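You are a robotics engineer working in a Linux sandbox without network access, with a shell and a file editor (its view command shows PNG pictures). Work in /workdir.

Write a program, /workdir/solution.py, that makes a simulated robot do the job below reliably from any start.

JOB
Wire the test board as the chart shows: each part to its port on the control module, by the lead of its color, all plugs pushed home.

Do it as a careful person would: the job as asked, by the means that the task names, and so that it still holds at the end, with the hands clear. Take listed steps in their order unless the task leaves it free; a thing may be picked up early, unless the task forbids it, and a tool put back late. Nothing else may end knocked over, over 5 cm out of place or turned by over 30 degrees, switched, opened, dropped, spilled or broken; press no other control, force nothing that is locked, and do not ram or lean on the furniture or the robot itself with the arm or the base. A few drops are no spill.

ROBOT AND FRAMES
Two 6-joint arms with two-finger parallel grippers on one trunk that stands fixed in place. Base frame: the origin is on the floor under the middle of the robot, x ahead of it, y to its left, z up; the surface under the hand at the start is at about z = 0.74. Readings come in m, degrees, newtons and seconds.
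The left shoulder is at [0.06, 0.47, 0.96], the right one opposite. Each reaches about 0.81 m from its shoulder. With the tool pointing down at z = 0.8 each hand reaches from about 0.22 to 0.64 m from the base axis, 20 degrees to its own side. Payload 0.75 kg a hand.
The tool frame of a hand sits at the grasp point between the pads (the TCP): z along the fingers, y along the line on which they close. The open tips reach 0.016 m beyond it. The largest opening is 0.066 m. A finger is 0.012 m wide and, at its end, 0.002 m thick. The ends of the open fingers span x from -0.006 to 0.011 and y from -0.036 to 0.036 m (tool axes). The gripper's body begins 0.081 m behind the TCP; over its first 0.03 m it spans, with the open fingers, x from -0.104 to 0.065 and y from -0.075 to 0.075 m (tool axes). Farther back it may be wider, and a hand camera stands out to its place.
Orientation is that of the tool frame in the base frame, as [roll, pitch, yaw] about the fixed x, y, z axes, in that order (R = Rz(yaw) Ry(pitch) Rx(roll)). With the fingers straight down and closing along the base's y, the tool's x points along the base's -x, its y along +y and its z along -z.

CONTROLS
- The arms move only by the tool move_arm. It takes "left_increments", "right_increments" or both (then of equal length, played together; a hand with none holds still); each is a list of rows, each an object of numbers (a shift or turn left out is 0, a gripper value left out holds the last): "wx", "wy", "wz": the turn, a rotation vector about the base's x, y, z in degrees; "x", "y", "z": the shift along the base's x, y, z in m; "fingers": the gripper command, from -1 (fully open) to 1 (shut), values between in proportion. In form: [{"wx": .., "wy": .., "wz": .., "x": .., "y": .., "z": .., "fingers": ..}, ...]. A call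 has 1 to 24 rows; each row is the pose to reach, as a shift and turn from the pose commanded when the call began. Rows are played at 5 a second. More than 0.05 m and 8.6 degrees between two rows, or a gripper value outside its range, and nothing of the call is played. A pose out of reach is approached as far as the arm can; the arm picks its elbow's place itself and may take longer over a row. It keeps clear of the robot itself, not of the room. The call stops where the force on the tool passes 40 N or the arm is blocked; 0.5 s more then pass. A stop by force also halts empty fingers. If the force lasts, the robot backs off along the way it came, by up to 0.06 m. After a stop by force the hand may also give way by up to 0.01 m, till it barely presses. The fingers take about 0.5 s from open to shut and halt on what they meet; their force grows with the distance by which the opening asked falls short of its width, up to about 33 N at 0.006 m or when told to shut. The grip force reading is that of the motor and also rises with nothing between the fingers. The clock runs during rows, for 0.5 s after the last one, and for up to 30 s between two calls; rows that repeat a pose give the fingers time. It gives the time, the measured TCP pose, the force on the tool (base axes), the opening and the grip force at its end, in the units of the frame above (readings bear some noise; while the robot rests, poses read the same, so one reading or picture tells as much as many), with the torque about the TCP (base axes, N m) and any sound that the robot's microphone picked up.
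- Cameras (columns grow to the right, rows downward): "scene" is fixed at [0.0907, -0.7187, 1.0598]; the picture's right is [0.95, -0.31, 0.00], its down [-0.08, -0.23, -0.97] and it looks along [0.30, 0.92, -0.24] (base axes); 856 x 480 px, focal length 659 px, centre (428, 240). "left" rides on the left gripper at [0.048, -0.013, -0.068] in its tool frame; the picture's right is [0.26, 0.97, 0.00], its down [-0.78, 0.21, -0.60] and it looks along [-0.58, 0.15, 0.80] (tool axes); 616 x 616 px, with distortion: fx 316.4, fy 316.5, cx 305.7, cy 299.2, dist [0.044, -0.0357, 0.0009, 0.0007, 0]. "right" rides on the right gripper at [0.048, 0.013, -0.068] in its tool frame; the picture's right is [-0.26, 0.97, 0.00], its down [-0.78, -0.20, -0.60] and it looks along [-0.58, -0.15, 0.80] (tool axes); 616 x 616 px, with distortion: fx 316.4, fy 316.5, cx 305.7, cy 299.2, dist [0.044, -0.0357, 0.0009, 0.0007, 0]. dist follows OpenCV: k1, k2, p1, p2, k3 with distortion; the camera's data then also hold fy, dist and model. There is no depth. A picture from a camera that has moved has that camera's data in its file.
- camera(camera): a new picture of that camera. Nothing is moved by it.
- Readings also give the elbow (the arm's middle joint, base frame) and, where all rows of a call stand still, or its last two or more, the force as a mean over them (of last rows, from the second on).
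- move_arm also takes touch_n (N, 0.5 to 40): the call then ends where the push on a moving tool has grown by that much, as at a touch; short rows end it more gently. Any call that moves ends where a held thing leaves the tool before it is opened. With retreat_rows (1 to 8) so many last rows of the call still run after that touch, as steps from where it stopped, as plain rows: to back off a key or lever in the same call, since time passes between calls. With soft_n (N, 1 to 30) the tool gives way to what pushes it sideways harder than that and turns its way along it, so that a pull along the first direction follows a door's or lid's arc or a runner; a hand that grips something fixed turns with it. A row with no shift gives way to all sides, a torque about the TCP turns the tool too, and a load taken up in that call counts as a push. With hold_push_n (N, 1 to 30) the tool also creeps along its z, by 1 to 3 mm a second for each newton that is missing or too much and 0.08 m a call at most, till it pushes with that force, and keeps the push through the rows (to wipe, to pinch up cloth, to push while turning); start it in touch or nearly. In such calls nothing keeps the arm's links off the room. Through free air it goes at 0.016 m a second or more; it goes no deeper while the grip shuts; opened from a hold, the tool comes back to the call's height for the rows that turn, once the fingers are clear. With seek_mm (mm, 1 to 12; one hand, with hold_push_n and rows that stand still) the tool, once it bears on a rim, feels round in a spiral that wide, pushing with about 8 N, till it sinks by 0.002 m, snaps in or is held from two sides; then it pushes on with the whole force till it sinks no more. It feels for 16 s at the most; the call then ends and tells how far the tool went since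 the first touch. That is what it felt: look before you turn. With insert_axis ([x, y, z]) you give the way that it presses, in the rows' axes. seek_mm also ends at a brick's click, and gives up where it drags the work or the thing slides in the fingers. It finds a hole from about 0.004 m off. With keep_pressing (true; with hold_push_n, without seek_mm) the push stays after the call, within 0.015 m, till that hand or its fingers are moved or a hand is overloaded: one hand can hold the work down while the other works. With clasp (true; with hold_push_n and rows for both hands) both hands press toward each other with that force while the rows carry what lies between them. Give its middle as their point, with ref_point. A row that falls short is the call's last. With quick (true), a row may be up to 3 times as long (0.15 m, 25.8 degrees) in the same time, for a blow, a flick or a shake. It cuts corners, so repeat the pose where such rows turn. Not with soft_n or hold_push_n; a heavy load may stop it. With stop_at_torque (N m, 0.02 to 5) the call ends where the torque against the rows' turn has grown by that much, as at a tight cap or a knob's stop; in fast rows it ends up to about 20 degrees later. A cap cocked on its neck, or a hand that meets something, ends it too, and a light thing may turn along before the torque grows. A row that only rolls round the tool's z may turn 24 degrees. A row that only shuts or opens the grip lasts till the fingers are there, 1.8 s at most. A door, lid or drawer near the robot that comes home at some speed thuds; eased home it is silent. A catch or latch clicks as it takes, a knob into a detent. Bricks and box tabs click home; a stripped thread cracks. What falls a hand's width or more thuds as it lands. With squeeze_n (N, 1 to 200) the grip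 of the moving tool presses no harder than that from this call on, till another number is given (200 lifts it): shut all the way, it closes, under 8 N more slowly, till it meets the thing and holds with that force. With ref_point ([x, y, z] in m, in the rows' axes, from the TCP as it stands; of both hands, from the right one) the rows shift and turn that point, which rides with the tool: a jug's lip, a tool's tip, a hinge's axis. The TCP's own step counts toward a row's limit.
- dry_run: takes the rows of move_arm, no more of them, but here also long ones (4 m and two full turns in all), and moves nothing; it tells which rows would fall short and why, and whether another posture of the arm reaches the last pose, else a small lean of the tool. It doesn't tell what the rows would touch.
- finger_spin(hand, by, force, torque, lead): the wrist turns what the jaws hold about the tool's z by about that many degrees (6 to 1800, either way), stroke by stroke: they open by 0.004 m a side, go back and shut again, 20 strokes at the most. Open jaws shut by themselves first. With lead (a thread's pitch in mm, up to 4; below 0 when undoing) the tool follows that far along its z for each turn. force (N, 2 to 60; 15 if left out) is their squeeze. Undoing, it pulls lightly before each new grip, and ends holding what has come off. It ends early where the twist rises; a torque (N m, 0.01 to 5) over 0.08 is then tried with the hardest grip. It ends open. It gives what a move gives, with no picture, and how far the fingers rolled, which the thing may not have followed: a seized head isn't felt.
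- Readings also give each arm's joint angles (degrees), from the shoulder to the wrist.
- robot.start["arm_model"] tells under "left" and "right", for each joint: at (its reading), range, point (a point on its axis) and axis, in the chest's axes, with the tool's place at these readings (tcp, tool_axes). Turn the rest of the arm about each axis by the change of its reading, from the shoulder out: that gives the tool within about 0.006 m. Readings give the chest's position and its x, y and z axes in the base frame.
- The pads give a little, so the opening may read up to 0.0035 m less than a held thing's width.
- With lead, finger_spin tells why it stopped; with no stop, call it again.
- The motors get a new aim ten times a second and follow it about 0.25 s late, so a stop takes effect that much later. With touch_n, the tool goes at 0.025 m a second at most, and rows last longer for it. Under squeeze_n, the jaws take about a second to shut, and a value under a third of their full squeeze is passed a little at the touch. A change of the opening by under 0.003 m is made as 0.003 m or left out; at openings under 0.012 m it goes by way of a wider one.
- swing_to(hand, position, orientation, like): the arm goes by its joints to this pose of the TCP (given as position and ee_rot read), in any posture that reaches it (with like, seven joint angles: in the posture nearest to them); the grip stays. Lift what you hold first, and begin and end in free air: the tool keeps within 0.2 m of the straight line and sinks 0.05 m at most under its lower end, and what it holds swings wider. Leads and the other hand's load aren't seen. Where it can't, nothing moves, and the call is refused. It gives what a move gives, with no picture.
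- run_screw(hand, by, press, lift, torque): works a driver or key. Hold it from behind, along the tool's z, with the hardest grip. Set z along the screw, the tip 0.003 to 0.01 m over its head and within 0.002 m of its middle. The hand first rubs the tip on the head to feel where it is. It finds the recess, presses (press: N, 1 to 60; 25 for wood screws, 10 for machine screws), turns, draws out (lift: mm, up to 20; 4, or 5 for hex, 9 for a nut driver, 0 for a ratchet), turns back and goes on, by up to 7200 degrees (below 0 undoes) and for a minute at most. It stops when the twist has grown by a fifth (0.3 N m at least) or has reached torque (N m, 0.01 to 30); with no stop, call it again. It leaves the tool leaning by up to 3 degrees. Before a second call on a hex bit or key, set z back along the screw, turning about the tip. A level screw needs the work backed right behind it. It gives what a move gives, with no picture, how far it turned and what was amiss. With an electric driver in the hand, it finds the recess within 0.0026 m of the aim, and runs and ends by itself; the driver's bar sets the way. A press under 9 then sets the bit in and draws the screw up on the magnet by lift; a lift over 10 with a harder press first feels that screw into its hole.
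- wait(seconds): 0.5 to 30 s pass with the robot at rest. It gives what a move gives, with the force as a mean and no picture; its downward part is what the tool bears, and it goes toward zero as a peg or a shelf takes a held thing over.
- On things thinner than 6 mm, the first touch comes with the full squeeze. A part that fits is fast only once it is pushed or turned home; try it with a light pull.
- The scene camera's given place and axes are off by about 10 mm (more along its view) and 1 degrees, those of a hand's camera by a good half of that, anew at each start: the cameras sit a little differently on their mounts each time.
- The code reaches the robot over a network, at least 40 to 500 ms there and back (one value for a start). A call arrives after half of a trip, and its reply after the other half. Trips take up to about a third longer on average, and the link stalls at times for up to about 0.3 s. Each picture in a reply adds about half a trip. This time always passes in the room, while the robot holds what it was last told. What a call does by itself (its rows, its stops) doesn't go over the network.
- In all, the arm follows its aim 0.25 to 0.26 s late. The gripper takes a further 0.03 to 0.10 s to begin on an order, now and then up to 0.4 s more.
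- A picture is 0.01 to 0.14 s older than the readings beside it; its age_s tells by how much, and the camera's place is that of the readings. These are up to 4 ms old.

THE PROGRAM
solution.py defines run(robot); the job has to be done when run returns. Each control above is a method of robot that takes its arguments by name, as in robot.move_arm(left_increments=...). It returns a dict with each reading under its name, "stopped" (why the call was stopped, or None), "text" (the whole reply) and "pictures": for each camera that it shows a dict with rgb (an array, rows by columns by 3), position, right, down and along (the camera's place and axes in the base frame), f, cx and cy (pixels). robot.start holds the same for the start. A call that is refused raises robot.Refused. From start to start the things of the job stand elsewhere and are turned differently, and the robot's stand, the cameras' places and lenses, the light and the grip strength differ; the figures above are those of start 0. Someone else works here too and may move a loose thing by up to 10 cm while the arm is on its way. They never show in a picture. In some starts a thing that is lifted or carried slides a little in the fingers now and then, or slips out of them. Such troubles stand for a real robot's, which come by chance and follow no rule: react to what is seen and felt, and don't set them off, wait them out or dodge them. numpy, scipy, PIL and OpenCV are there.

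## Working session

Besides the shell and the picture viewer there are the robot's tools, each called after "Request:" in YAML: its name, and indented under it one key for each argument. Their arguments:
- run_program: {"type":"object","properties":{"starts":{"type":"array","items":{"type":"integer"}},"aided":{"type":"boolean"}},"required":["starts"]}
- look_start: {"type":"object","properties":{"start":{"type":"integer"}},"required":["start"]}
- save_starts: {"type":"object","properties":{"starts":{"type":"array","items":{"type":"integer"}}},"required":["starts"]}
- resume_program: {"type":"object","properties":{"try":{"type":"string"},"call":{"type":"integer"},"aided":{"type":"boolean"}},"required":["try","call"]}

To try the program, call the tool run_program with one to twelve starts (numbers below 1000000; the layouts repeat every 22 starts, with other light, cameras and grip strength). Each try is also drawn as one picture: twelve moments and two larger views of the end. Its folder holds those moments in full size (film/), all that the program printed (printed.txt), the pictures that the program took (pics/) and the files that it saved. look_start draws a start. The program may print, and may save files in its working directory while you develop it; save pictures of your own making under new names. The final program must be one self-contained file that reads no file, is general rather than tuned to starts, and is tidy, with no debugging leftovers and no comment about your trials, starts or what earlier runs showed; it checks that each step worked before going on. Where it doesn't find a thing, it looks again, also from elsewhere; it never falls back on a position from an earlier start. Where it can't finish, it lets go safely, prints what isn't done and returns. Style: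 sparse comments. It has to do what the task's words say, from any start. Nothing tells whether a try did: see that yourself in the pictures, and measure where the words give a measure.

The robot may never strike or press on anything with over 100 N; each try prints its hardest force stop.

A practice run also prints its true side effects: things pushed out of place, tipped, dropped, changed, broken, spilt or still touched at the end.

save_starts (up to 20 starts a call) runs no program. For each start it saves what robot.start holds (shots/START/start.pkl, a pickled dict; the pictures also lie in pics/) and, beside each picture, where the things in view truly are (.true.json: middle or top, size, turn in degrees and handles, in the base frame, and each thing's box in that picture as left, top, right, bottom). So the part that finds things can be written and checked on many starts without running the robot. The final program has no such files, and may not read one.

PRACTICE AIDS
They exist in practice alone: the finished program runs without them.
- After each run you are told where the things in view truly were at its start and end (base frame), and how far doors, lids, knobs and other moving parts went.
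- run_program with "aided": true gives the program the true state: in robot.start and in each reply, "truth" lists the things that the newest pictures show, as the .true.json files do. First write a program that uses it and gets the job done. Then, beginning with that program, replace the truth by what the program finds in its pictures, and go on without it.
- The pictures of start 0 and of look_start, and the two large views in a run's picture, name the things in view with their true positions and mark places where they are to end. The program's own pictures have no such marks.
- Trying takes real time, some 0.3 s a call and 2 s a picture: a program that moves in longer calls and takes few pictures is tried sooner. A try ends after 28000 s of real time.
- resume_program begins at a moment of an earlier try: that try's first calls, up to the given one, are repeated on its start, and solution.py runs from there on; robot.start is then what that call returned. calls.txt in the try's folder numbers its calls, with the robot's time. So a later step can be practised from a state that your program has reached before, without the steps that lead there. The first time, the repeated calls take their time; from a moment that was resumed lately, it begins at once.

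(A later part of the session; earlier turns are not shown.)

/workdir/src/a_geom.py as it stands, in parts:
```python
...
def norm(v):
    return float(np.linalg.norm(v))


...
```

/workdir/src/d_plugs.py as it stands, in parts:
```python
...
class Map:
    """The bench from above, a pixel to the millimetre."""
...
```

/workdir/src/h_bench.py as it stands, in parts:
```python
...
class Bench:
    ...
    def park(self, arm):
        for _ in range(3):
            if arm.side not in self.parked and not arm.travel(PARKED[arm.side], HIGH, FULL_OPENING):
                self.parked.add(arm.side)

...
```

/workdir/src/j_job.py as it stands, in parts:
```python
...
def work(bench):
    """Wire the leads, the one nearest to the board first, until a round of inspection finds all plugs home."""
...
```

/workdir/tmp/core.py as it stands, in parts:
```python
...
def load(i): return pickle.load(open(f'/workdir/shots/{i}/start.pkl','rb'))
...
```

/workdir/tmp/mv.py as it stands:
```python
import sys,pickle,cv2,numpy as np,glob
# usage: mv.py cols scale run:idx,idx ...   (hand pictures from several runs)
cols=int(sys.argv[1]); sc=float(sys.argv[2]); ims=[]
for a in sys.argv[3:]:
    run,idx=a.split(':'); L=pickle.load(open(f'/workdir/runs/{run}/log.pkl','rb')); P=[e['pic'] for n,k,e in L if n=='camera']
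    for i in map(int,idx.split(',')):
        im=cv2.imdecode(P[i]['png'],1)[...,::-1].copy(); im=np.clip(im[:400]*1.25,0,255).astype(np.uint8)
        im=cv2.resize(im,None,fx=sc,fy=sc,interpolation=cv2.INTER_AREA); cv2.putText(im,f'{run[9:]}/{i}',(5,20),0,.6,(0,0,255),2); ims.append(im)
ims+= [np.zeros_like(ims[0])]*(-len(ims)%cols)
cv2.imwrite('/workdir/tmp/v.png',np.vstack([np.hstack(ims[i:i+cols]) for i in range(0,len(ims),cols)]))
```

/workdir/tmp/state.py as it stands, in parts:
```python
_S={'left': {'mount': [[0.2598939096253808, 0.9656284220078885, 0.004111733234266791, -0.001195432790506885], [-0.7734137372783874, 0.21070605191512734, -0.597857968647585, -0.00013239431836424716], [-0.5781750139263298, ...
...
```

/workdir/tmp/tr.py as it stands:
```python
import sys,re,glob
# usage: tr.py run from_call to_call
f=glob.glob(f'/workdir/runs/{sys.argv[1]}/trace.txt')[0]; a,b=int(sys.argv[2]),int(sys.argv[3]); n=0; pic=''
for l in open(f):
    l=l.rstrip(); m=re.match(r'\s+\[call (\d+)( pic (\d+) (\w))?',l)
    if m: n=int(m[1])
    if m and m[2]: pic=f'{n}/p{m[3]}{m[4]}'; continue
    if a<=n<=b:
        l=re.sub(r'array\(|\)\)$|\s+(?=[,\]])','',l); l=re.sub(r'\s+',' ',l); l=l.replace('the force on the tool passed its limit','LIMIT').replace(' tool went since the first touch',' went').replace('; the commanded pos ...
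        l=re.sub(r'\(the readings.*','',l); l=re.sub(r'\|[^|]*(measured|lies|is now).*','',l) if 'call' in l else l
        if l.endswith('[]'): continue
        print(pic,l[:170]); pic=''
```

```bash
cd /workdir; cat > tmp/ro.py <<'E'
import sys,re,glob
for d in sys.argv[1:]:
  for f in sorted(glob.glob(f'/workdir/runs/{d}*/trace.txt')):
    n=0; cur=None; last=None
    for l in open(f):
        s=l.strip(); m=re.match(r'\[call (\d+)',s)
        if m: n=m[1]
        if s.startswith('take'):
            if cur: print(f.split('/')[-2],cur,'->',s[5:50]); cur=None
            last=f'{n} '+s[5:]
        elif s.startswith('roll '):
            cur=(cur or last)+' ['+s[5:]+']'
        elif cur and 'out of reach' in s and not cur.endswith('!'): cur+='!'
E
python3 tmp/ro.py 01[5-7] | cut -c1-230
```

```text
017_start10 528 blue (437 85 758 | r-20 p20 h3) left 10 for port 1 [-50 8.0] [-100 3.1] [-115 -3.2] [-60 8.0] -> blue (436 119 746 | r-10 p19 h-21) left 10 fo
017_start21 335 red (269 80 744 | r91 p-2 h-155) left 20 for heater [50 8.0]! [100 2.4]! [115 3.5]! [60 8.0]! -> red (276 84 746 | r92 p-0 h-145) left 20 for 
017_start21 353 red (276 84 746 | r92 p-0 h-145) left 20 for heater [50 8.0]! [100 4.2]! [115 1.8]! [60 8.0]! -> red (291 41 751 | r61 p1 h-116) left 20 for h
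017_start21 408 red (347 69 746 | r91 p1 h-112) left 20 for port 3 [-50 8.0] [-100 -1.1] [-115 -7.8] [-60 8.0] -> red (281 110 747 | r91 p-0 h-104) left 20 for
017_start21 422 red (281 110 747 | r91 p-0 h-104) left 20 for port 3 [-50 8.0] [-100 2.4] [-115 -5.1] [-60 8.0] -> red (266 134 747 | r90 p0 h-107) left 20 for 
017_start21 437 red (266 134 747 | r90 p0 h-107) left 20 for port 3 [-50 8.0] [-100 -0.3] [-115 -7.4] [-60 8.0] -> red (275 128 747 | r90 p-0 h-106) left 20 for
017_start21 451 red (275 128 747 | r90 p-0 h-106) left 20 for port 3 [-50 8.0] [-100 0.7] [-115 -6.8] [-60 8.0] -> red (271 132 751 | r-0 p14 h-146) left 20 for
017_start9 273 yellow (443 108 747 | r89 p0 h-126) left 0 for door switch [50 8.0] [100 8.0] [115 2.4] [60 8.0] -> yellow (420 44 748 | r90 p0 h-107) left 30 fo
017_start9 291 yellow (420 44 748 | r90 p0 h-107) left 30 for door switch [50 8.0]! [100 -3.0] [115 -0.2] [60 2.7]! -> yellow (372 168 746 | r-0 p0 h159) left 30 fo
017_start9 336 yellow (272 295 747 | r90 p1 h129) left 10 for port 5 [50 8.0]! [100 8.0]! [115 1.3]! [60 8.0]! -> yellow (298 230 747 | r90 p1 h-147) left 20 f
017_start9 356 yellow (298 230 747 | r90 p1 h-147) left 20 for port 5 [50 8.0]! [100 8.0]! [115 6.5]! [60 8.0]! -> yellow (274 218 745 | r87 p0 h-129) left 20 f
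017_start9 374 yellow (274 218 745 | r87 p0 h-129) left 20 for port 5 [50 8.0]! [100 6.2]! [115 3.8]! [60 8.0]! -> yellow (279 216 746 | r87 p1 h-137) left 20 f
017_start9 392 yellow (279 216 746 | r87 p1 h-137) left 20 for port 5 [50 8.0]! [100 5.0]! [115 5.9]! [60 8.0]! -> yellow (276 213 746 | r87 p0 h-133) left 20 f
017_start9 411 yellow (276 213 746 | r87 p0 h-133) left 20 for port 5 [50 8.0]! [100 -2.2] [115 1.6]! [60 1.2]! -> yellow (275 213 746 | r88 p0 h-132) left 20 f
017_start9 428 yellow (275 213 746 | r88 p0 h-132) left 20 for port 5 [50 8.0]! [100 -3.3] [115 0.1]! [60 1.2]! -> yellow (282 221 745 | r87 p1 h-120) left 20 f
017_start9 446 yellow (282 221 745 | r87 p1 h-120) left 20 for port 5 [50 3.7]! [100 -7.2] [115 -2.5] [60 -3.9]! -> yellow (267 208 746 | r89 p1 h-107) left 20 f
017_start9 461 yellow (267 208 746 | r89 p1 h-107) left 20 for port 5 [50 8.0]! [100 8.0]! [115 8.0]! [60 8.0]! -> yellow (411 269 754 | r76 p5 h174) left 20 fo
017_start9 732 yellow (411 271 747 | r88 p0 h174) left 15 for port 5 [50 8.0]! [100 8.0]! [115 7.3]! [60 8.0]! -> yellow (327 222 750 | r90 p-0 h179) left 20 f
017_start9 750 yellow (327 222 750 | r90 p-0 h179) left 20 for port 5 [50 8.0]! [100 8.0]! [115 7.8]! [60 8.0]! -> yellow (330 222 745 | r87 p1 h-167) left 20 f
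017_start9 769 yellow (330 222 745 | r87 p1 h-167) left 20 for port 5 [50 8.0]! [100 8.0]! [115 8.0]! [60 8.0]! -> yellow (325 211 747 | r86 p-1 h-175) left 20 
017_start9 787 yellow (325 211 747 | r86 p-1 h-175) left 20 for port 5 [50 8.0]! [100 8.0]! [115 7.0]! [60 8.0]! -> yellow (324 221 746 | r87 p0 h-161) left 20 f
017_start9 805 yellow (324 221 746 | r87 p0 h-161) left 20 for port 5 [50 8.0]! [100 8.0]! [115 8.0]! [60 8.0]! -> yellow (320 212 747 | r86 p-1 h-171) left 20 
017_start9 823 yellow (320 212 747 | r86 p-1 h-171) left 20 for port 5 [50 8.0]! [100 8.0]! [115 8.0]! [60 8.0]! -> yellow (317 219 746 | r86 p0 h-157) left 20 f
017_start9 841 yellow (317 219 746 | r86 p0 h-157) left 20 for port 5 [50 8.0]! [100 8.0]! [115 8.0]! [60 8.0]! -> yellow (309 216 747 | r87 p0 h-153) left 20 f
017_start9 859 yellow (309 216 747 | r87 p0 h-153) left 20 for port 5 [50 8.0]! [100 8.0]! [115 8.0]! [60 8.0]! -> yellow (306 222 746 | r87 p1 h-149) left 20 f
```

```bash
cd /workdir; python3 tmp/tr.py 017_start21 320 480 | grep -v "miss\|refit\|press\|board\|pad\|draped\|out of reach" | cut -c1-200; ls runs/017_start21 runs/017_start21/film | head -40
```

```text
325/p80l  look left [236. 277.] -10 {'red': ['(269 80 744 | r91 p-2 h-155)']}
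327/p81l  look left [236. 277.] -10 {'red': ['(269 80 744 | r91 p-2 h-155)']}
329/p82l  look left [242. 330.] -10 {}
331/p83l  look left [244. 130.] -10 {'red': ['(268 81 746 | r91 p1 h-154)']}
333/p84l  look left [322. 371.] -10 {}
335/p85l  look left [383. 192.] -10 {'red': ['(329 24 745 | r1 p-0 h-140)']}
  take red (269 80 744 | r91 p-2 h-155) left 20 for heater
  place (0.0, 20, (None, 0.03, 0)) (0.0, 20)
  grip 0.0148
  spot (279 135 746 | r0 p0 h-153) -4.4
  roll 50 8.0
  roll 100 2.4
  roll 115 3.5
  roll 60 8.0
  checkpoint 350
353/p88l  look left [281. 137.] -10 {'red': ['(276 84 746 | r92 p-0 h-145)', '(329 26 745 | r2 p-1 h-145)']}
  take red (276 84 746 | r92 p-0 h-145) left 20 for heater
  place (0.0, 20, (None, 0.03, 0)) (0.0, 20)
  grip 0.0148
  spot (280 45 746 | r0 p0 h-165) -4.4
  roll 50 8.0
  roll 100 4.2
  roll 115 1.8
  roll 60 8.0
  checkpoint 368
371/p91l  look left [280. 47.] -10 {'red': ['(291 41 751 | r61 p1 h-116)', '(328 26 747 | r6 p-11 h-149)']}
  take red (291 41 751 | r61 p1 h-116) left 20 for heater
  place (0.25, 20, (21.5, 0.0245, 0)) (7.25, 20)
  grip 0.0216
 FAILED red heater the fingers did not close on the right thing
  checkpoint 380
382/p94l  look left [291. 41.] -10 {'red': ['(290 41 750 | r-22 p1 h-116)', '(328 26 749 | r0 p3 h-148)']}
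  take red (290 41 750 | r-22 p1 h-116) left 10 for heater
  place (1.0, 10, (None, 0.0245, 0)) (5.75, 10)
  grip 0.0169
390/p97l  in hand 0.91 [(52, 59), (21, 21)] [ 0.2 1.9 -0.3 -0.1 -0.1 -2.1]
393/p98l  in hand 0.93 [(53, 59), (21, 21)] [ 0.1 0.4 -0. -0.4 0.1 0.3]
395/p99l  in hand 0.91 [(52, 59), (21, 21)] [ 0.1 0. 0. 0. 0. -0.]
397/p100l  in hand 0.93 [(53, 59), (21, 21)] [ 0.1 -0.1 0.1 0. 0. -0.]
  [call 402] heard: snap
 SEATED red heater 784
  checkpoint 406
408/p101l  look left [339. 72.] -10 {'red': ['(347 69 746 | r91 p1 h-112)']}
  take red (347 69 746 | r91 p1 h-112) left 20 for port 3
  place (10.5, 20, (10.5, 0.0245, 0)) (39.75, 20)
  grip 0.0148
  spot (279 120 747 | r0 p0 h-91) -4.8
  roll -50 8.0
  roll -100 -1.1
  roll -115 -7.8
  roll -60 8.0
  checkpoint 420
422/p104l  look left [280. 120.] -10 {'red': ['(281 110 747 | r91 p-0 h-104)']}
  take red (281 110 747 | r91 p-0 h-104) left 20 for port 3
  place (0.0, 20, (None, 0.03, 0)) (0.0, 20)
  grip 0.0148
  spot (294 136 747 | r0 p0 h-83) -4.4
  roll -50 8.0
  roll -100 2.4
  roll -115 -5.1
  roll -60 8.0
  checkpoint 435
437/p107l  look left [294. 140.] -10 {'red': ['(266 134 747 | r90 p0 h-107)']}
  take red (266 134 747 | r90 p0 h-107) left 20 for port 3
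  place (0.0, 20, (None, 0.03, 0)) (0.0, 20)
  grip 0.0151
  spot (294 136 747 | r0 p0 h-87) -4.4
  roll -50 8.0
  roll -100 -0.3
  roll -115 -7.4
  roll -60 8.0
  checkpoint 449
451/p110l  look left [295. 138.] -10 {'red': ['(275 128 747 | r90 p-0 h-106)']}
  take red (275 128 747 | r90 p-0 h-106) left 20 for port 3
  place (0.0, 20, (None, 0.03, 0)) (0.0, 20)
  grip 0.0148
  spot (294 151 747 | r0 p0 h-85) -4.4
  roll -50 8.0
  roll -100 0.7
  roll -115 -6.8
  roll -60 8.0
  checkpoint 464
466/p113l  look left [293. 153.] -10 {'red': ['(271 132 751 | r-0 p14 h-146)']}
  take red (271 132 751 | r-0 p14 h-146) left 20 for port 3
  place (0.0, 20, (None, 0.03, 0)) (0.0, 20)
  grip 0.0169
476/p116l  in hand 0.93 [(53, 59), (21, 21)] [-0.1 8.6 -0. -1.1 0.1 -2.1]
479/p117l  in hand 0.9 [(51, 59), (21, 21)] [ 0.1 0.2 -0. -0.6 0. 0.3]
runs/017_start21:
calls.txt
film
film.png
log.pkl
pics
printed.txt
solution.py
states.pkl
trace.txt

runs/017_start21/film:
00_0s.png
01_42s.png
02_86s.png
03_127s.png
04_178s.png
05_254s.png
06_315s.png
07_438s.png
08_608s.png
09_759s.png
10_890s.png
11_1009s.png
```

```bash
cd /workdir; python3 tmp/mv.py 3 0.8 017_start21:101,102,104,105,107,113; python3 - <<'E'
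import pickle
L=pickle.load(open('/workdir/runs/017_start21/log.pkl','rb'))
P=[e for n,k,e in L if n=='camera']
for i in (80,88,91,101,104,107,110,113):
    print(i,[(t['name'],t.get('center') or t.get('centre') or t.get('middle'),t.get('yaw'),t.get('tilt')) for t in P[i]['truth'] if 'red' in t['name']] if 'truth' in P[i] else None)
print(P[101]['truth'][:3])
E
```

```text
80 [('red lead', [0.391, 0.114, 0.748], None, None), ('red plug', [0.269, 0.078, 0.749], 143.0, 90), ('red plug', [0.331, 0.021, 0.748], 129.0, 90)]
88 [('red lead', [0.396, 0.113, 0.747], None, None), ('red plug', [0.277, 0.08, 0.749], 124.0, 90), ('red plug', [0.33, 0.022, 0.748], 125.0, 90)]
91 [('red lead', [0.387, 0.106, 0.748], None, None), ('red plug', [0.295, 0.036, 0.752], 156.0, 88), ('red plug', [0.329, 0.022, 0.749], 122.0, 90)]
101 [('red lead', [0.4, 0.259, 0.764], None, None), ('red plug', [0.491, 0.395, 0.781], -90.0, 87), ('red plug', [0.351, 0.063, 0.749], -40.0, 90)]
104 [('red lead', [0.389, 0.264, 0.766], None, None), ('red plug', [0.491, 0.394, 0.78], -88.0, 89), ('red plug', [0.286, 0.105, 0.749], -49.0, 90)]
107 [('red lead', [0.384, 0.262, 0.767], None, None), ('red plug', [0.49, 0.395, 0.78], -88.0, 89), ('red plug', [0.271, 0.128, 0.75], -18.0, 90)]
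110 [('red lead', [0.388, 0.262, 0.768], None, None), ('red plug', [0.49, 0.395, 0.78], -89.0, 90), ('red plug', [0.28, 0.123, 0.749], -42.0, 90)]
113 [('red lead', [0.386, 0.26, 0.768], None, None), ('red plug', [0.49, 0.394, 0.78], -88.0, 90), ('red plug', [0.273, 0.13, 0.753], -56.0, 51)]
[{'name': 'yellow lead', 'centre': [0.396, 0.1, 0.762], 'corners': [[0.346, 0.138, 0.744], [0.466, 0.026, 0.779], [0.466, 0.09, 0.78], [0.365, 0.171, 0.747]], 'top_z': 0.78}, {'name': 'yellow plug', 'centre': [0.491, 0.09, 0.78], 'size': [0.018, 0.016, 0.038], 'yaw': -91.0, 'tilt': 90, 'foot_top_z': [0.772, 0.788]}, {'name': 'yellow plug', 'centre': [0.491, 0.025, 0.78], 'size': [0.018, 0.016, 0.038], 'yaw': -91.0, 'tilt': 91, 'foot_top_z': [0.771, 0.788]}]
```

View /workdir/tmp/v.png

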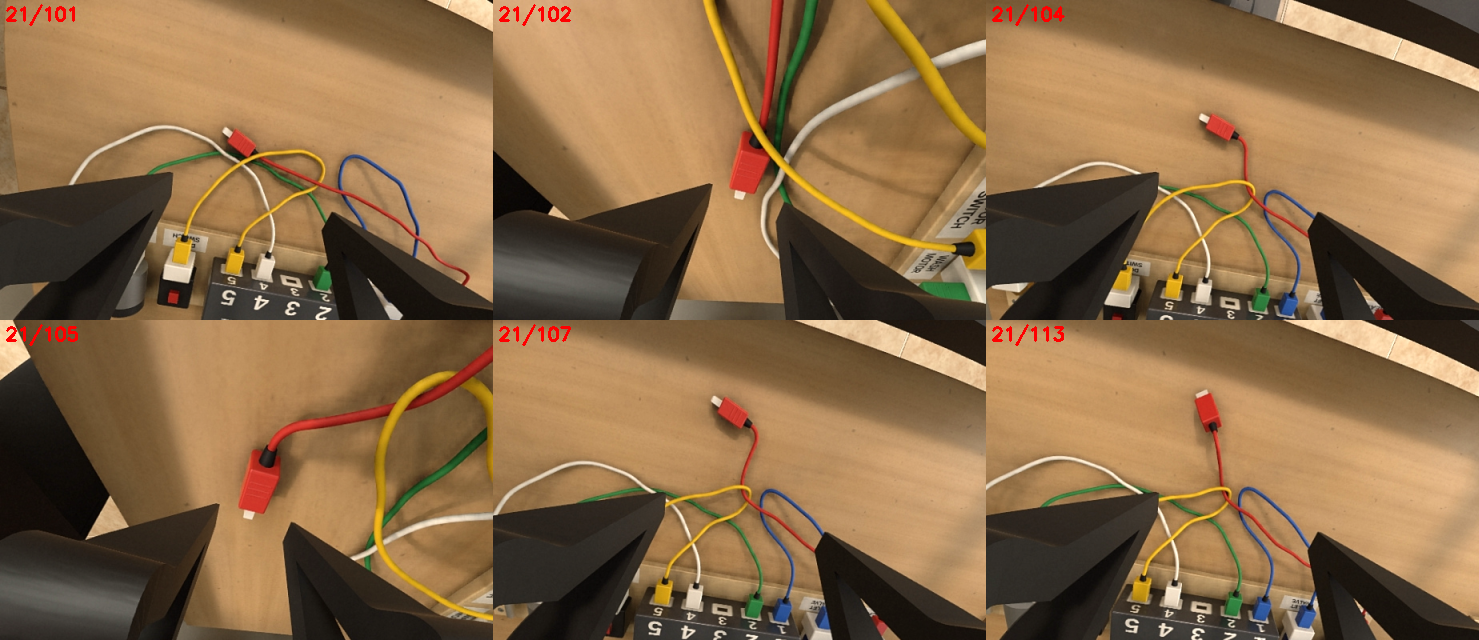

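```bash
cd /workdir
cat > tmp/mkstate.py <<'E'
# mkstate.py RUN:CALL ... -> tmp/state.py with restore(robot) from the last checkpoint up to that call
import sys,pickle,base64
out={}
for a in sys.argv[1:]:
    run,call=a.split(':')
    S=pickle.load(open(f'/workdir/runs/{run}/states.pkl','rb')); k=max(c for c in S if c<=int(call))
    L=pickle.load(open(f'/workdir/runs/{run}/log.pkl','rb')); e=[e for n,kw,e in L[:k] if 'left_position' in e][-1]
    print(run,'checkpoint',k,e['t']); out[tuple(e['left_position']+e['right_position'])]=base64.b64encode(S[k])
open('/workdir/tmp/state.py','w').write('_S=%r\n'%out+'''
def restore(robot):
    import zlib,base64
    here=np.r_[robot.start['left_position'],robot.start['right_position']]
    S=_pk.loads(zlib.decompress(base64.b64decode(_S[min(_S,key=lambda k:norm(here-k))])))
    robot.start=dict(robot.start,pictures={s:dict(rgb=np.zeros((4,4,3)),f=1,cx=0,cy=0,right=[1,0,0],down=[0,1,0],along=[0,0,1],position=[0,0,0]) for s in ('left','right')})
    b=Bench(robot); b.survey.state=np.array(S['state']); b.survey.cov=np.array(S['cov']); b.seated=S['seated']; b.parked=S['parked']
    b.last_seen={c:[np.array(P) for P in v] for c,v in S['last_seen'].items()}
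    b.clutter={c:np.unpackbits(np.frombuffer(m,np.uint8)).reshape(Map.SIZE)>0 for c,m in S['clutter'].items()}
    for i,(s,a) in enumerate(b.arms.items()):
        for k,v in S['arms'][s].items(): setattr(a,k,np.array(v))
        a.offsets=b.survey.state[6*i:6*i+6]
    return b
def run(robot):
    bench=restore(robot); work(bench)
    for arm in bench.arms.values(): bench.park(arm)
    print(bench.seated)
''')
E
python3 tmp/mkstate.py 017_start21:420 017_start9:353
python3 tmp/tr.py 017_start9 475 735 | grep -v "out of reach\|press\|board\|pad\|draped\|in hand" | cut -c1-200 | head -90
```

```text
017_start21 checkpoint 420 813.5
017_start9 checkpoint 353 629.8
478/p110l  look left [398. 287.] -10 {'yellow': ['(411 269 754 | r76 p5 h174)']}
  take yellow (411 269 754 | r76 p5 h174) left 20 for port 5
481/p111l  refit 0.88 True (416 270 750 | r105 p-3 h174) [ 4.3 0.6 -2.2]
  place (313.25, 20, (21.5, 0.03, 0)) (363.5, 20)
 FAILED yellow port 5 the cable can't be reached
  checkpoint 483
486/p112l  look left [411. 269.] -10 {'yellow': ['(412 272 747 | r87 p-0 h172)']}
  take yellow (412 272 747 | r87 p-0 h172) left 20 for port 5
489/p113l  refit 0.95 True (415 270 749 | r-73 p-3 h173) [ 3.4 -2.4 2.5]
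  place (11.75, 15, (None, 0.0245, 0)) (25.5, 20)
491/p114l  refit 0.82 True (415 269 750 | r-69 p-4 h175) [-0. -0.8 0.8]
  miss [ 4.6 0.6 20.1] [2.0, -0.7, 1.3]
 FAILED yellow port 5 the fingers did not get down
  checkpoint 495
498/p115l  check heater (0.96, 98, [ 0.6, 0.5, 0.8, 0.9, 0.1, -0.4]
500/p116l  check inlet valve (0.71, 72, [ 0.1, 1.4, -0.9, -0.9, -0.1, -0.1]
502/p117l  check port 1 (0.84, 86, [-0.1, 1.1, 0.5, -0.1, 0.2, -0.1]
504/p118l  check port 2 (0.82, 84, [-0., 0.3, -0.2, 0.3, 0., -0.2]
506/p119l  check port 3 (0.89, 91, [-0.2, 0.4, -0.5, 0.2, 0.2, -0.2]
508/p120l  check port 4 (0.91, 92, [-0.2, 0.2, -1.1, -0.3, 0.2, -0.1]
510/p121l  check door switch (0.94, 96, [ 0., 0.1, -0.9, 0.6, 0.1, -0.1]
513/p122r  check wash motor (1.0, 102, [ 0.4, -0.1, -2.5, 0.7, 0.3, -0.3]
515/p123r  check sensor (0.84, 86, [ 0.4, 0.9, 0.3, 0.4, 0.3, -0.1]
  checkpoint 515
518/p124l  look left [275. 315.] -10 {'yellow': ['(412 269 749 | r-77 p-4 h174)']}
  take yellow (412 269 749 | r-77 p-4 h174) None {} for port 5
 FAILED yellow port 5 the cable can't be reached
  checkpoint 518
520/p125l  look left [412. 269.] -10 {'yellow': ['(411 269 752 | r104 p-0 h173)']}
  take yellow (411 269 752 | r104 p-0 h173) None {} for port 5
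 FAILED yellow port 5 the cable can't be reached
  checkpoint 520
522/p126l  look left [411. 269.] -10 {'yellow': ['(412 272 747 | r88 p-0 h173)']}
  take yellow (412 272 747 | r88 p-0 h173) left 15 for port 5
525/p127l  refit 0.96 True (415 270 750 | r-74 p-3 h173) [ 3.7 -2.1 3.1]
  place (11.5, 15, (None, 0.0245, 0)) (26.25, 15)
527/p128l  refit 0.77 True (415 269 750 | r-69 p-4 h175) [-0.3 -1.4 0.4]
  miss [ 4.2 1.6 23.2] [2.3, -0.5, 1.5]
 FAILED yellow port 5 the fingers did not get down
  checkpoint 531
534/p129l  look left [412. 272.] -10 {'yellow': ['(412 272 747 | r88 p-0 h173)']}
  take yellow (412 272 747 | r88 p-0 h173) left 25 for port 5
537/p130l  refit 0.97 True (415 270 749 | r-73 p-4 h173) [ 3.6 -2.2 2.8]
  place (13.5, 25, (21.5, 0.0245, 0)) (29.5, 25)
539/p131l  refit 0.77 True (416 270 750 | r100 p-2 h173) [0.9 0. 0.7]
  miss [2.8 0.4 9.6] [1.1, 0.0, 3.4]
 FAILED yellow port 5 the fingers did not get down
  checkpoint 543
546/p132l  look left [412. 272.] -10 {'yellow': ['(411 272 747 | r88 p-0 h174)']}
  take yellow (411 272 747 | r88 p-0 h174) left 10 for port 5
 FAILED yellow port 5 the cable can't be reached
  checkpoint 548
550/p133l  look left [411. 272.] -10 {'yellow': ['(411 271 750 | r95 p1 h174)']}
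  take yellow (411 271 750 | r95 p1 h174) left 10 for port 5
553/p134l  refit 0.9 True (415 271 749 | r-77 p-3 h174) [ 3.7 -0.1 -0.5]
  place (102.0, 10, (10.5, 0.0245, 0)) (163.25, 10)
555/p135l  refit 0.92 True (416 271 750 | r102 p-3 h174) [0.7 0.1 1.1]
  miss [ 1.9 2. 15.9] [0.1, -0.5, 3.0]
 FAILED yellow port 5 the fingers did not get down
  checkpoint 559
562/p136l  look left [411. 271.] -10 {'yellow': ['(411 272 748 | r89 p-0 h174)']}
  take yellow (411 272 748 | r89 p-0 h174) left 25 for port 5
565/p137l  refit 0.99 True (416 270 749 | r-76 p-3 h174) [ 4.3 -2.1 1.9]
  place (66.5, 25, (None, 0.03, 0)) (66.5, 25)
 FAILED yellow port 5 the cable can't be reached
  checkpoint 567
570/p138l  look left [411. 272.] -10 {'yellow': ['(411 272 747 | r88 p-0 h174)']}
  take yellow (411 272 747 | r88 p-0 h174) left 25 for port 5
573/p139l  refit 0.97 True (416 271 749 | r-76 p-3 h175) [ 4.3 -1.8 2.4]
  place (20.75, 25, (None, 0.03, 4)) (32.5, 25)
575/p140l  refit 0.95 True (416 270 750 | r102 p-3 h175) [ 0.5 -0.3 0.3]
  miss [ 4.5 -0.3 14.9] [-0.3, -0.2, 2.5]
 FAILED yellow port 5 the fingers did not get down
  checkpoint 579
582/p141l  look left [411. 272.] -10 {'yellow': ['(411 272 748 | r89 p0 h174)']}
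  take yellow (411 272 748 | r89 p0 h174) left -20 for port 5
585/p142l  refit 0.88 True (415 274 749 | r-77 p-3 h175) [3.5 1.5 1.9]
  place (368.25, -20, (21.5, 0.03, 0)) (445.0, -20)
 FAILED yellow port 5 the cable can't be reached
  checkpoint 587
590/p143l  look left [411. 272.] -10 {'yellow': ['(411 272 747 | r90 p-0 h173)']}
  take yellow (411 272 747 | r90 p-0 h173) left -20 for port 5
593/p144l  refit 0.83 True (415 274 748 | r-77 p-3 h175) [3.2 1.4 1.7]
  place (238.0, -20, (21.5, 0.03, 0)) (300.0, -20)
 FAILED yellow port 5 the cable can't be reached
  checkpoint 595
598/p145l  check heater (0.95, 97, [ 0.5, 0.7, 0.8, 0.9, 0.1, -0.4]
600/p146l  check inlet valve (0.73, 74, [ 0.2, 1.4, -0.7, -0.9, 0., -0.1]
602/p147l  check port 1 (0.8, 82, [-0., 0.8, 0.3, -0.2, 0.2, -0.2]
604/p148l  check port 2 (0.83, 85, [ 0.1, 0.4, -0.1, 0.3, 0.1, -0.2]
```

View /workdir/runs/017_start21/film/09_759s.png

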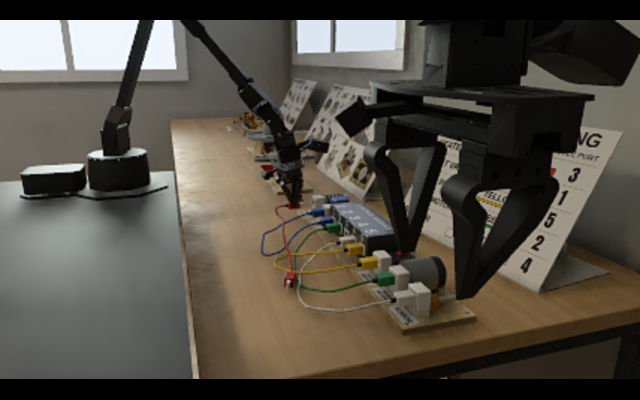

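```bash
cd /workdir; python3 tmp/tr.py 017_start10 120 230 | grep -v "press\|board\|pad\|draped\|in hand" | cut -c1-170 | head -70; python3 tmp/mv.py 3 0.8 017_start9:110,111,113 017_start10:33,34,35
```

```text
123/p31r  look right [ 382. -143.] -10 {'blue': ['(384 -133 745 | r84 p-1 h-70)']}
  take blue (384 -133 745 | r84 p-1 h-70) right 20 for port 1
125/p32r  refit 0.85 True (387 -136 741 | r-1 p0 h-69) [ 2.6 -2.6 -4.]
  place (62.0, 20, (21.5, 0.03, 0)) (73.0, 20)
127/p33r  refit 0.93 True (387 -136 741 | r-1 p0 h-69) [ 0.1 -0.4 0.3]
  miss [ 0.7 -0.3 -0.5] [0.6, 2.9, 5.0]
  grip 0.0184
 FAILED blue port 1 the fingers did not close on the right thing
  checkpoint 132
134/p34r  look right [ 384. -133.] -10 {'blue': ['(386 -133 741 | r-1 p-11 h-67)']}
  take blue (386 -133 741 | r-1 p-11 h-67) right -10 for port 1
136/p35r  refit 0.95 True (388 -134 741 | r-1 p-0 h-67) [ 1.2 -1.3 -2.7]
  place (26.75, -5, (None, 0.03, 4)) (44.75, -10)
  tug blue (386 -133 741 | r-1 p-11 h-67) left [349. -23. 735.] yaw -70 tilt 12 opening 0.016 [61.3 51.4 0.]
139/p36l  cable 3.9 -2.0
  miss [ 0.4 -0.2 0.8] [-3.7, 5.7, 2.9]
  grip 0.0027
  pulled 0.0027
  checkpoint 145
148/p37r  look right [448. -82.] -10 {'blue': ['(406 -91 742 | r-1 p-1 h-53)']}
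  take blue (406 -91 742 | r-1 p-1 h-53) left 35 for port 1
151/p38l  refit 0.88 True (407 -88 738 | r-0 p1 h-54) [ 1.4 2.7 -3.9]
  place (25.0, 35, (None, 0.03, 0)) (25.0, 35)
153/p39l  refit 0.76 True (408 -89 738 | r-0 p1 h-53) [ 0.3 -0.6 0.1]
  miss [-1.4 -0.7 2.] [-3.2, 7.2, 1.2]
  grip 0.0034
 FAILED blue port 1 the fingers did not close on the right thing
  checkpoint 158
161/p40r  look right [406. -91.] -10 {'blue': ['(419 -115 741 | r0 p-0 h-59)']}
  take blue (419 -115 741 | r0 p-0 h-59) right -10 for port 1
163/p41r  refit 0.9 True (421 -115 742 | r-0 p-0 h-59) [ 1.4 -0.2 1.1]
  place (11.75, -20, (10.5, 0.0245, 0)) (58.0, -10)
165/p42r  refit 0.91 True (421 -115 744 | r-1 p-1 h-59) [0.7 0.3 1.3]
  miss [2.8 0.1 1.2] [-4.0, -2.7, 3.3]
  grip 0.0169
  spot (353 -12 743 | r0 p0 h-78) -0.0
  miss [ 0.7 -0.8 0.9] [-5.0, -6.6, 2.8]
  checkpoint 174
176/p44r  look right [353. -25.] -10 {'blue': ['(374 -40 741 | r2 p12 h-89)']}
  take blue (374 -40 741 | r2 p12 h-89) left 40 for port 1
179/p45l  refit 1.0 True (374 -36 743 | r-2 p17 h-90) [0.1 3.6 0.6]
  place (0.0, 40, (10.5, 0.0245, 0)) (13.75, 40)
181/p46l  refit 1.0 True (374 -36 743 | r-1 p17 h-90) [0.3 0.2 0.1]
  miss [ 0.9 -2.3 0.8] [-3.9, 6.5, 2.9]
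  grip 0.0169
  spot (410 124 743 | r0 p0 h1) 0
  retilt 40 20
  miss [-0.5 -0.5 0.2] [-2.2, 2.8, 2.7]
  miss [-0.6 -1.9 1.4] [0.9, -1.9, 6.8]
  grip 0.0226
 FAILED blue port 1 the fingers did not close on the right thing
  checkpoint 196
198/p49l  look left [411. 125.] -10 {}
200/p50l  look left [382. 43.] -10 {'blue': ['(439 64 754 | r-3 p35 h-39)']}
  take blue (439 64 754 | r-3 p35 h-39) left 30 for port 1
 FAILED blue port 1 the cable can't be reached
  checkpoint 202
204/p51l  look left [439. 64.] 0 {'blue': ['(442 64 747 | r-30 p-8 h-23)']}
  take blue (442 64 747 | r-30 p-8 h-23) left 10 for port 1
206/p52l  refit 0.63 False (445 66 755 | r-4 p33 h-27) [ 1.3 2.1 -1.8]
 FAILED blue port 1 the plug was not where it had been seen
  checkpoint 208
210/p53l  look left [442. 64.] 0 {}
212/p54l  look left [383. 42.] -10 {'blue': ['(442 63 753 | r-3 p42 h-36)']}
  take blue (442 63 753 | r-3 p42 h-36) left 30 for port 1
214/p55l  refit 0.63 False (442 66 754 | r-9 p37 h-36) [1.4 3.2 1.7]
 FAILED blue port 1 the plug was not where it had been seen
  checkpoint 216
218/p56l  look left [442. 63.] 0 {}
220/p57l  look left [383. 42.] -10 {'blue': ['(441 63 755 | r-4 p44 h-35)']}
```

View /workdir/tmp/v.png

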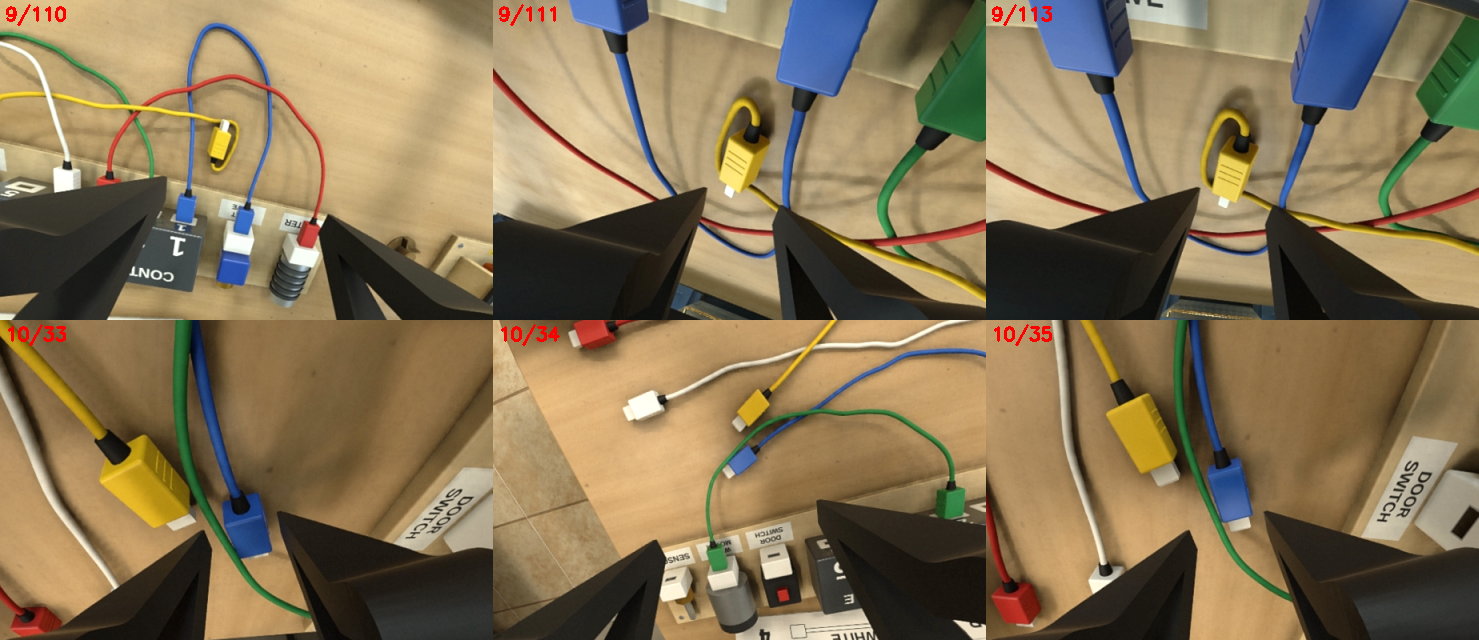

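```bash
cd /workdir; python3 tmp/tr.py 017_start10 222 228 | cut -c1-170; python3 tmp/tr.py 017_start10 455 545 | grep -v "press\|board\|pad\|draped\|in hand\|check\|miss" | cut -c1-170 | head -50; python3 tmp/mv.py 3 0.8 017_start10:38,39,46,48,50,52
```

```text
224/p58l  look left [441. 63.] 0 {}
226/p59l  look left [383. 42.] -10 {'blue': ['(441 63 753 | r-5 p42 h-36)']}
  take blue (441 63 753 | r-5 p42 h-36) left 40 for port 1
228/p60l  refit 0.55 False (442 67 754 | r-8 p40 h-32) [1. 4.7 1.3]
 FAILED blue port 1 the plug was not where it had been seen
  checkpoint 230
457/p123r  look right [ 382. -143.] -10 {'blue': ['(441 66 750 | r84 p-9 h-70)']}
460/p124l  look left [441. 66.] 0 {'blue': ['(441 62 754 | r-8 p43 h-33)']}
  take blue (441 62 754 | r-8 p43 h-33) left 35 for port 1
462/p125l  refit 0.61 False (442 65 752 | r-7 p34 h-33) [ 2.3 1.8 -0.1]
 FAILED blue port 1 the plug was not where it had been seen
466/p126l  look left [441. 62.] 0 {}
468/p127l  look left [382. 42.] -10 {'blue': ['(442 63 754 | r-7 p44 h-33)']}
  take blue (442 63 754 | r-7 p44 h-33) left 40 for port 1
470/p128l  refit 0.52 False (439 68 755 | r-8 p30 h-35) [-1. 4.1 3.1]
 FAILED blue port 1 the plug was not where it had been seen
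474/p129l  look left [442. 63.] 0 {'blue': ['(441 63 754 | r-7 p44 h-32)']}
  take blue (441 63 754 | r-7 p44 h-32) left 30 for port 1
 FAILED blue port 1 the cable can't be reached
478/p130l  look left [441. 63.] 0 {}
480/p131l  look left [382. 42.] -10 {}
482/p132l  look left [379. 262.] -10 {'blue': ['(442 61 753 | r-7 p43 h-32)']}
484/p133l  look left [442. 61.] 0 {'blue': ['(442 64 748 | r-31 p-10 h-24)']}
  take blue (442 64 748 | r-31 p-10 h-24) left 10 for port 1
486/p134l  refit 0.62 True (445 67 755 | r-3 p33 h-26) [ 1. 3.1 -3.4]
  place (132.0, 10, (10.5, 0.03, 4)) (237.0, 10)
 FAILED blue port 1 the cable can't be reached
490/p135l  look left [442. 64.] 0 {'blue': ['(442 64 748 | r-30 p-8 h-24)']}
  take blue (442 64 748 | r-30 p-8 h-24) left 10 for port 1
492/p136l  refit 0.61 True (445 67 756 | r-3 p34 h-26) [ 0.4 3.8 -2.2]
  place (135.0, 10, (10.5, 0.03, 4)) (252.0, 10)
  tug blue (442 64 748 | r-30 p-8 h-24) left [323. 137. 736.] yaw 81 tilt 0 opening 0.016 [-19.1 108.3 0.]
494/p137l  cable 3.9 -3.0
  grip 0.0027
  pulled 0.0027
502/p138l  look left [423. 172.] -10 {'blue': ['(440 73 753 | r-15 p40 h-8)']}
  take blue (440 73 753 | r-15 p40 h-8) left 20 for port 1
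504/p139l  refit 0.58 False (442 76 751 | r-1 p30 h-3) [4. 3. 0.4]
 FAILED blue port 1 the plug was not where it had been seen
508/p140l  look left [440. 73.] -10 {}
510/p141l  look left [382. 42.] -10 {'blue': ['(438 74 755 | r-9 p38 h-8)']}
  take blue (438 74 755 | r-9 p38 h-8) left 25 for port 1
512/p142l  refit 0.46 False (442 77 749 | r4 p-17 h4) [5.9 4.8 6.2]
 FAILED blue port 1 the plug was not where it had been seen
516/p143l  look left [438. 74.] -10 {'blue': ['(442 73 756 | r-9 p31 h-6)']}
  take blue (442 73 756 | r-9 p31 h-6) left 40 for port 1
  tug blue (442 73 756 | r-9 p31 h-6) left [321. 174. 736.] yaw -72 tilt 0 opening 0.016 [13.9 78.8 0.]
518/p144l  cable 4.0 -7.0
  grip 0.0023
  pulled 0.0023
526/p145l  look left [455. 152.] -10 {'blue': ['(438 84 749 | r-27 p10 h4)']}
528/p146l  look left [438. 84.] -10 {'blue': ['(437 85 758 | r-20 p20 h3)']}
  take blue (437 85 758 | r-20 p20 h3) left 10 for port 1
530/p147l  refit 0.62 True (442 86 751 | r-35 p8 h4) [ 4.7 1.4 -4.9]
  place (0.75, 10, (10.5, 0.0245, 0)) (31.5, 10)
532/p148l  refit 0.75 True (440 88 757 | r53 p17 h2) [-1.8 1.5 4.1]
```

View /workdir/tmp/v.png

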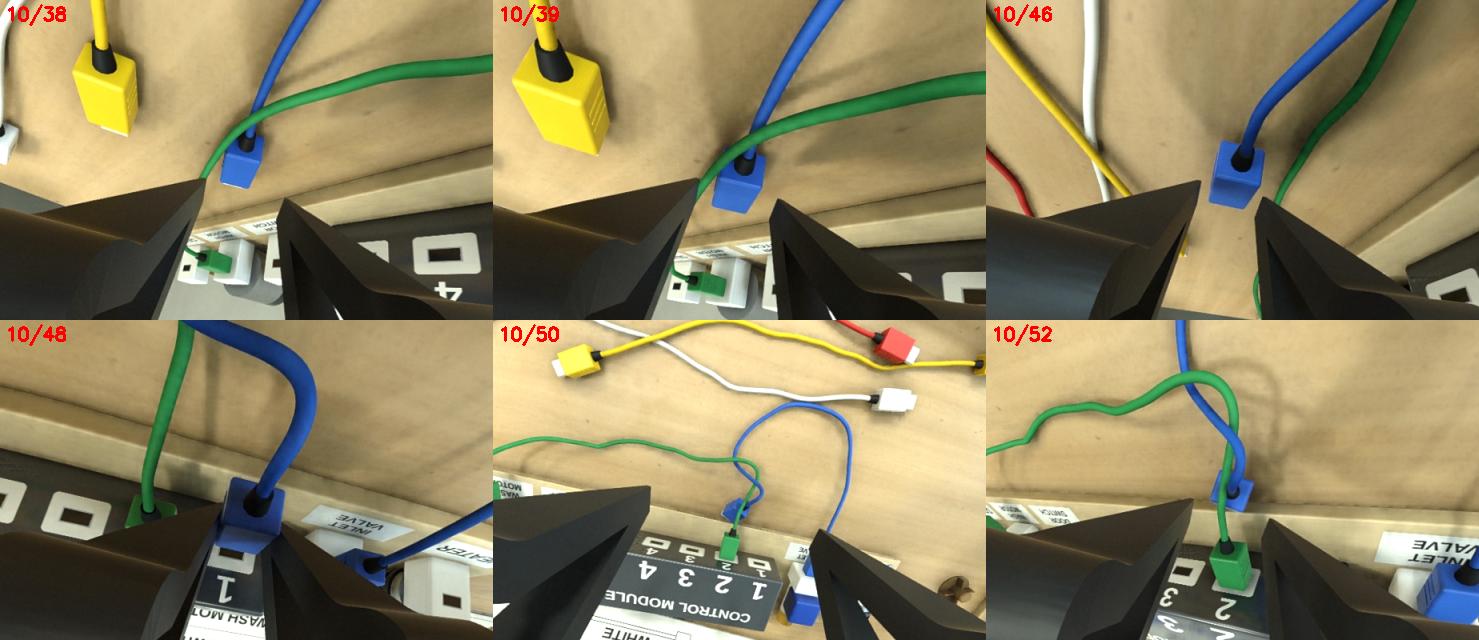

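```bash
cd /workdir; python3 tmp/tr.py 017_start10 183 196 | cut -c1-150; echo; python3 tmp/tr.py 017_start7 46 170 | grep -v "press\|board\|draped\|check\|refit" | cut -c1-150 | head -90
```

```text
185/p47l  in hand 0.92 [(51, 57), (21, 21)] [-0. -0.3 -0.3 -1.5 0. -0.3]
  draped 0
  pad [-9. -0.1 0.8] ease 8.0
  pad [-9. -0.1 0.8] ease 8.0
187/p48l  in hand 0.83 [(44, 57), (21, 21)] [-0. 0.6 -0.3 -1. -0.1 0.1]
  board (251, 0.89, (14, 14)) plug [ -0.2 0.9 -0.3 -38.4 -2.5 2.9]
  pad [-8. 0. 0.6] ease 8.0
  pad [-8. 0. 0.6] ease 8.0
  spot (410 124 743 | r0 p0 h1) 0
  retilt 40 20
  miss [-0.5 -0.5 0.2] [-2.2, 2.8, 2.7]
  miss [-0.6 -1.9 1.4] [0.9, -1.9, 6.8]
  grip 0.0226
 FAILED blue port 1 the fingers did not close on the right thing
  checkpoint 196

48/p11r  look right [ 447. -130.] -10 {'green': ['(447 -128 740 | r-1 p-1 h-92)']}
  take green (447 -128 740 | r-1 p-1 h-92) right 10 for wash motor
  place (0.0, 10, (None, 0.03, 0)) (0.0, 10)
  miss [ 0.7 -1.1 1.2] [0.9, 1.3, 1.4]
  grip 0.0169
56/p14r  in hand 0.95 [(56, 60), (21, 21)] [-0. -0.7 0.1 -0.9 -0.2 -0.2]
  pad [-14.6 0.2 0.9] ease -17.3
  spot (448 -111 740 | r0 p0 h-23) 0
  retilt 9 40
  miss [1.6 2.8 2.1] [-3.8, -4.9, 1.8]
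  miss [ 0.3 -0.4 0.7] [6.5, 8.2, -1.7]
  miss [-0.4 0.5 -0.5] [-0.1, 0.9, 4.2]
  grip 0.0176
65/p15r  in hand 0.53 [(33, 52), (6, 21)] [ 0. 13.7 -0. 5.9 0.1 0.6]
  pad [-23.7 -0.1 -5.9] ease 3.5
  pad [-23.7 -0.1 -5.9] ease 3.5
  spot (448 -111 740 | r0 p0 h-23) -31.5
  retilt 54 40
  miss [2. 2.2 6.1] [-6.7, -9.2, 13.1]
  miss [-0.1 -0.2 1.4] [-3.7, -5.6, 2.6]
  grip 0.0176
73/p16r  in hand 0.49 [(29, 52), (7, 21)] [-0. 14.2 -0. 2.1 0.1 0.1]
  pad [-20.1 -0.1 -4.7] ease 3.2
75/p17r  in hand 0.56 [(33, 52), (8, 21)] [ 0.1 0.4 0.1 -3.1 -0. 0.]
  pad [-17. -0.1 -4.8] ease 2.7
77/p18r  in hand 0.55 [(31, 52), (9, 21)] [ 0. -0. 0. 1.2 0.1 0.]
79/p19r  in hand 0.53 [(31, 52), (8, 21)] [-0. -0. -0.1 1.2 0.1 0.1]
  [call 86] stopped in row 3 (right hand): LIMIT at 40 N 
 FAILED green wash motor the plug slipped out
90/p20r  look right [484. -46.] 10 {'green': ['(540 -43 741 | r-2 p-0 h-11)']}
  take green (540 -43 741 | r-2 p-0 h-11) None {} for wash motor
  tug green (540 -43 741 | r-2 p-0 h-11) right [504. -36. 732.] yaw -164 tilt 24 opening 0.024 [-75.2 27.4 0.]
93/p21r  cable 3.6 -2.0
  miss [-0.3 -0.4 3.4] [-7.6, -8.7, 5.7]
  grip 0.0
 FAILED green wash motor the fingers did not close on the right thing
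102/p22r  look right [540. -43.] 10 {'green': ['(528 -40 755 | r6 p-2 h-12)']}
  take green (528 -40 755 | r6 p-2 h-12) None {} for wash motor
  tug green (528 -40 755 | r6 p-2 h-12) right [492. -33. 732.] yaw -168 tilt 24 opening 0.019 [-60. 0. 0.]
105/p23r  cable 4.4 0.0
  miss [0.3 2.7 2.9] [-8.6, -9.5, 7.2]
  miss [0.2 2.7 2.7] [-0.9, 1.6, 9.8]
  grip 0.0
 FAILED green wash motor the fingers did not close on the right thing
115/p24r  look right [528. -40.] 10 {'green': ['(536 -41 741 | r-2 p-0 h-16)']}
  take green (536 -41 741 | r-2 p-0 h-16) None {} for wash motor
  tug green (536 -41 741 | r-2 p-0 h-16) right [500. -34. 732.] yaw -169 tilt 24 opening 0.019 [-75.2 27.4 0.]
118/p25r  cable 4.4 -3.0
  miss [0.2 2. 2.7] [-5.3, -6.4, 3.4]
  miss [0.5 2.1 2.5] [-5.6, -5.8, 5.0]
  grip 0.0
 FAILED green wash motor the fingers did not close on the right thing
128/p26r  look right [536. -41.] 10 {'green': ['(531 -39 749 | r5 p-2 h-14)']}
  take green (531 -39 749 | r5 p-2 h-14) None {} for wash motor
  tug green (531 -39 749 | r5 p-2 h-14) right [495. -32. 732.] yaw -167 tilt 24 opening 0.019 [-61.3 51.4 0.]
131/p27r  cable 4.5 -1.0
  miss [0.8 1.9 2.7] [-8.2, -8.9, 6.2]
  miss [1. 2. 2.7] [-4.1, -4.2, 4.5]
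  grip 0.0
 FAILED green wash motor the fingers did not close on the right thing
141/p28r  look right [531. -39.] 10 {'green': ['(528 -40 751 | r5 p-12 h-14)']}
  take green (528 -40 751 | r5 p-12 h-14) None {} for wash motor
  tug green (528 -40 751 | r5 p-12 h-14) right [492. -34. 732.] yaw -167 tilt 24 opening 0.019 [-60. 0. 0.]
144/p29r  cable 4.4 0.0
  miss [0.7 0.7 2.5] [-7.2, -7.6, 6.6]
  grip 0.0
 FAILED green wash motor the fingers did not close on the right thing
153/p30r  look right [528. -40.] 10 {'green': ['(523 -55 741 | r0 p-1 h-27)']}
  take green (523 -55 741 | r0 p-1 h-27) None {} for wash motor
  tug green (523 -55 741 | r0 p-1 h-27) right [465. -35. 732.] yaw 18 tilt 12 opening 0.024 [-61.3 -51.4 0.]
155/p31r  cable 4.2 0.0
  miss [-0.7 3.7 0.8] [-6.4, -5.9, 2.3]
  miss [-1.1 1.6 1.1] [8.2, 11.4, -1.9]
  grip 0.0014
  pulled 0.0014
164/p32r  look right [ 462. -107.] -10 {'green': ['(464 -89 739 | r1 p0 h-8)']}
  take green (464 -89 739 | r1 p0 h-8) right 40 for wash motor
  place (0.0, 40, (None, 0.03, 0)) (0.0, 40)
  miss [-0.6 1.5 0.8] [-3.0, -4.7, 4.2]
  grip 0.0169
```

```bash
cd /workdir; python3 tmp/tr.py 017_start7 56 90 | grep  "press\|board\|call" | cut -c1-150;  python3 tmp/mv.py 3 0.8 017_start7:14,15,17,19,21,23
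```

```text
  board (172, 0.84, (0, 0)) plug [ 0.9 0.1 0.2 -39.6 3.2 3.4]
  board (161, 0.84, (0, 0)) plug [ 0.1 0.3 0.3 -27.7 2.4 -0.2]
  board (152, 0.8, (0, 0)) plug [ -0. 0. 0.2 -20.4 1.7 -0.7]
  press 5 [-6.4 9.9 -1.4] [0.1 0.5 1.1] [-19.6, -10.8, 6.0] 66.6
  press 6 [-6.5 10. -1.1] [-0. 0.3 0.8] [-8.7, 5.3, -3.4] 66.7
  press 6 [-6.6 9.8 -1.2] [0. 0.1 1.2] [-5.5, 8.6, -6.0] 66.6
  press 6 [-6.8 9.4 -1.] [-0.2 0.2 1.2] [-5.7, 9.7, -4.6] 66.5
  [call 86] stopped in row 3 (right hand): LIMIT at 40 N 
```

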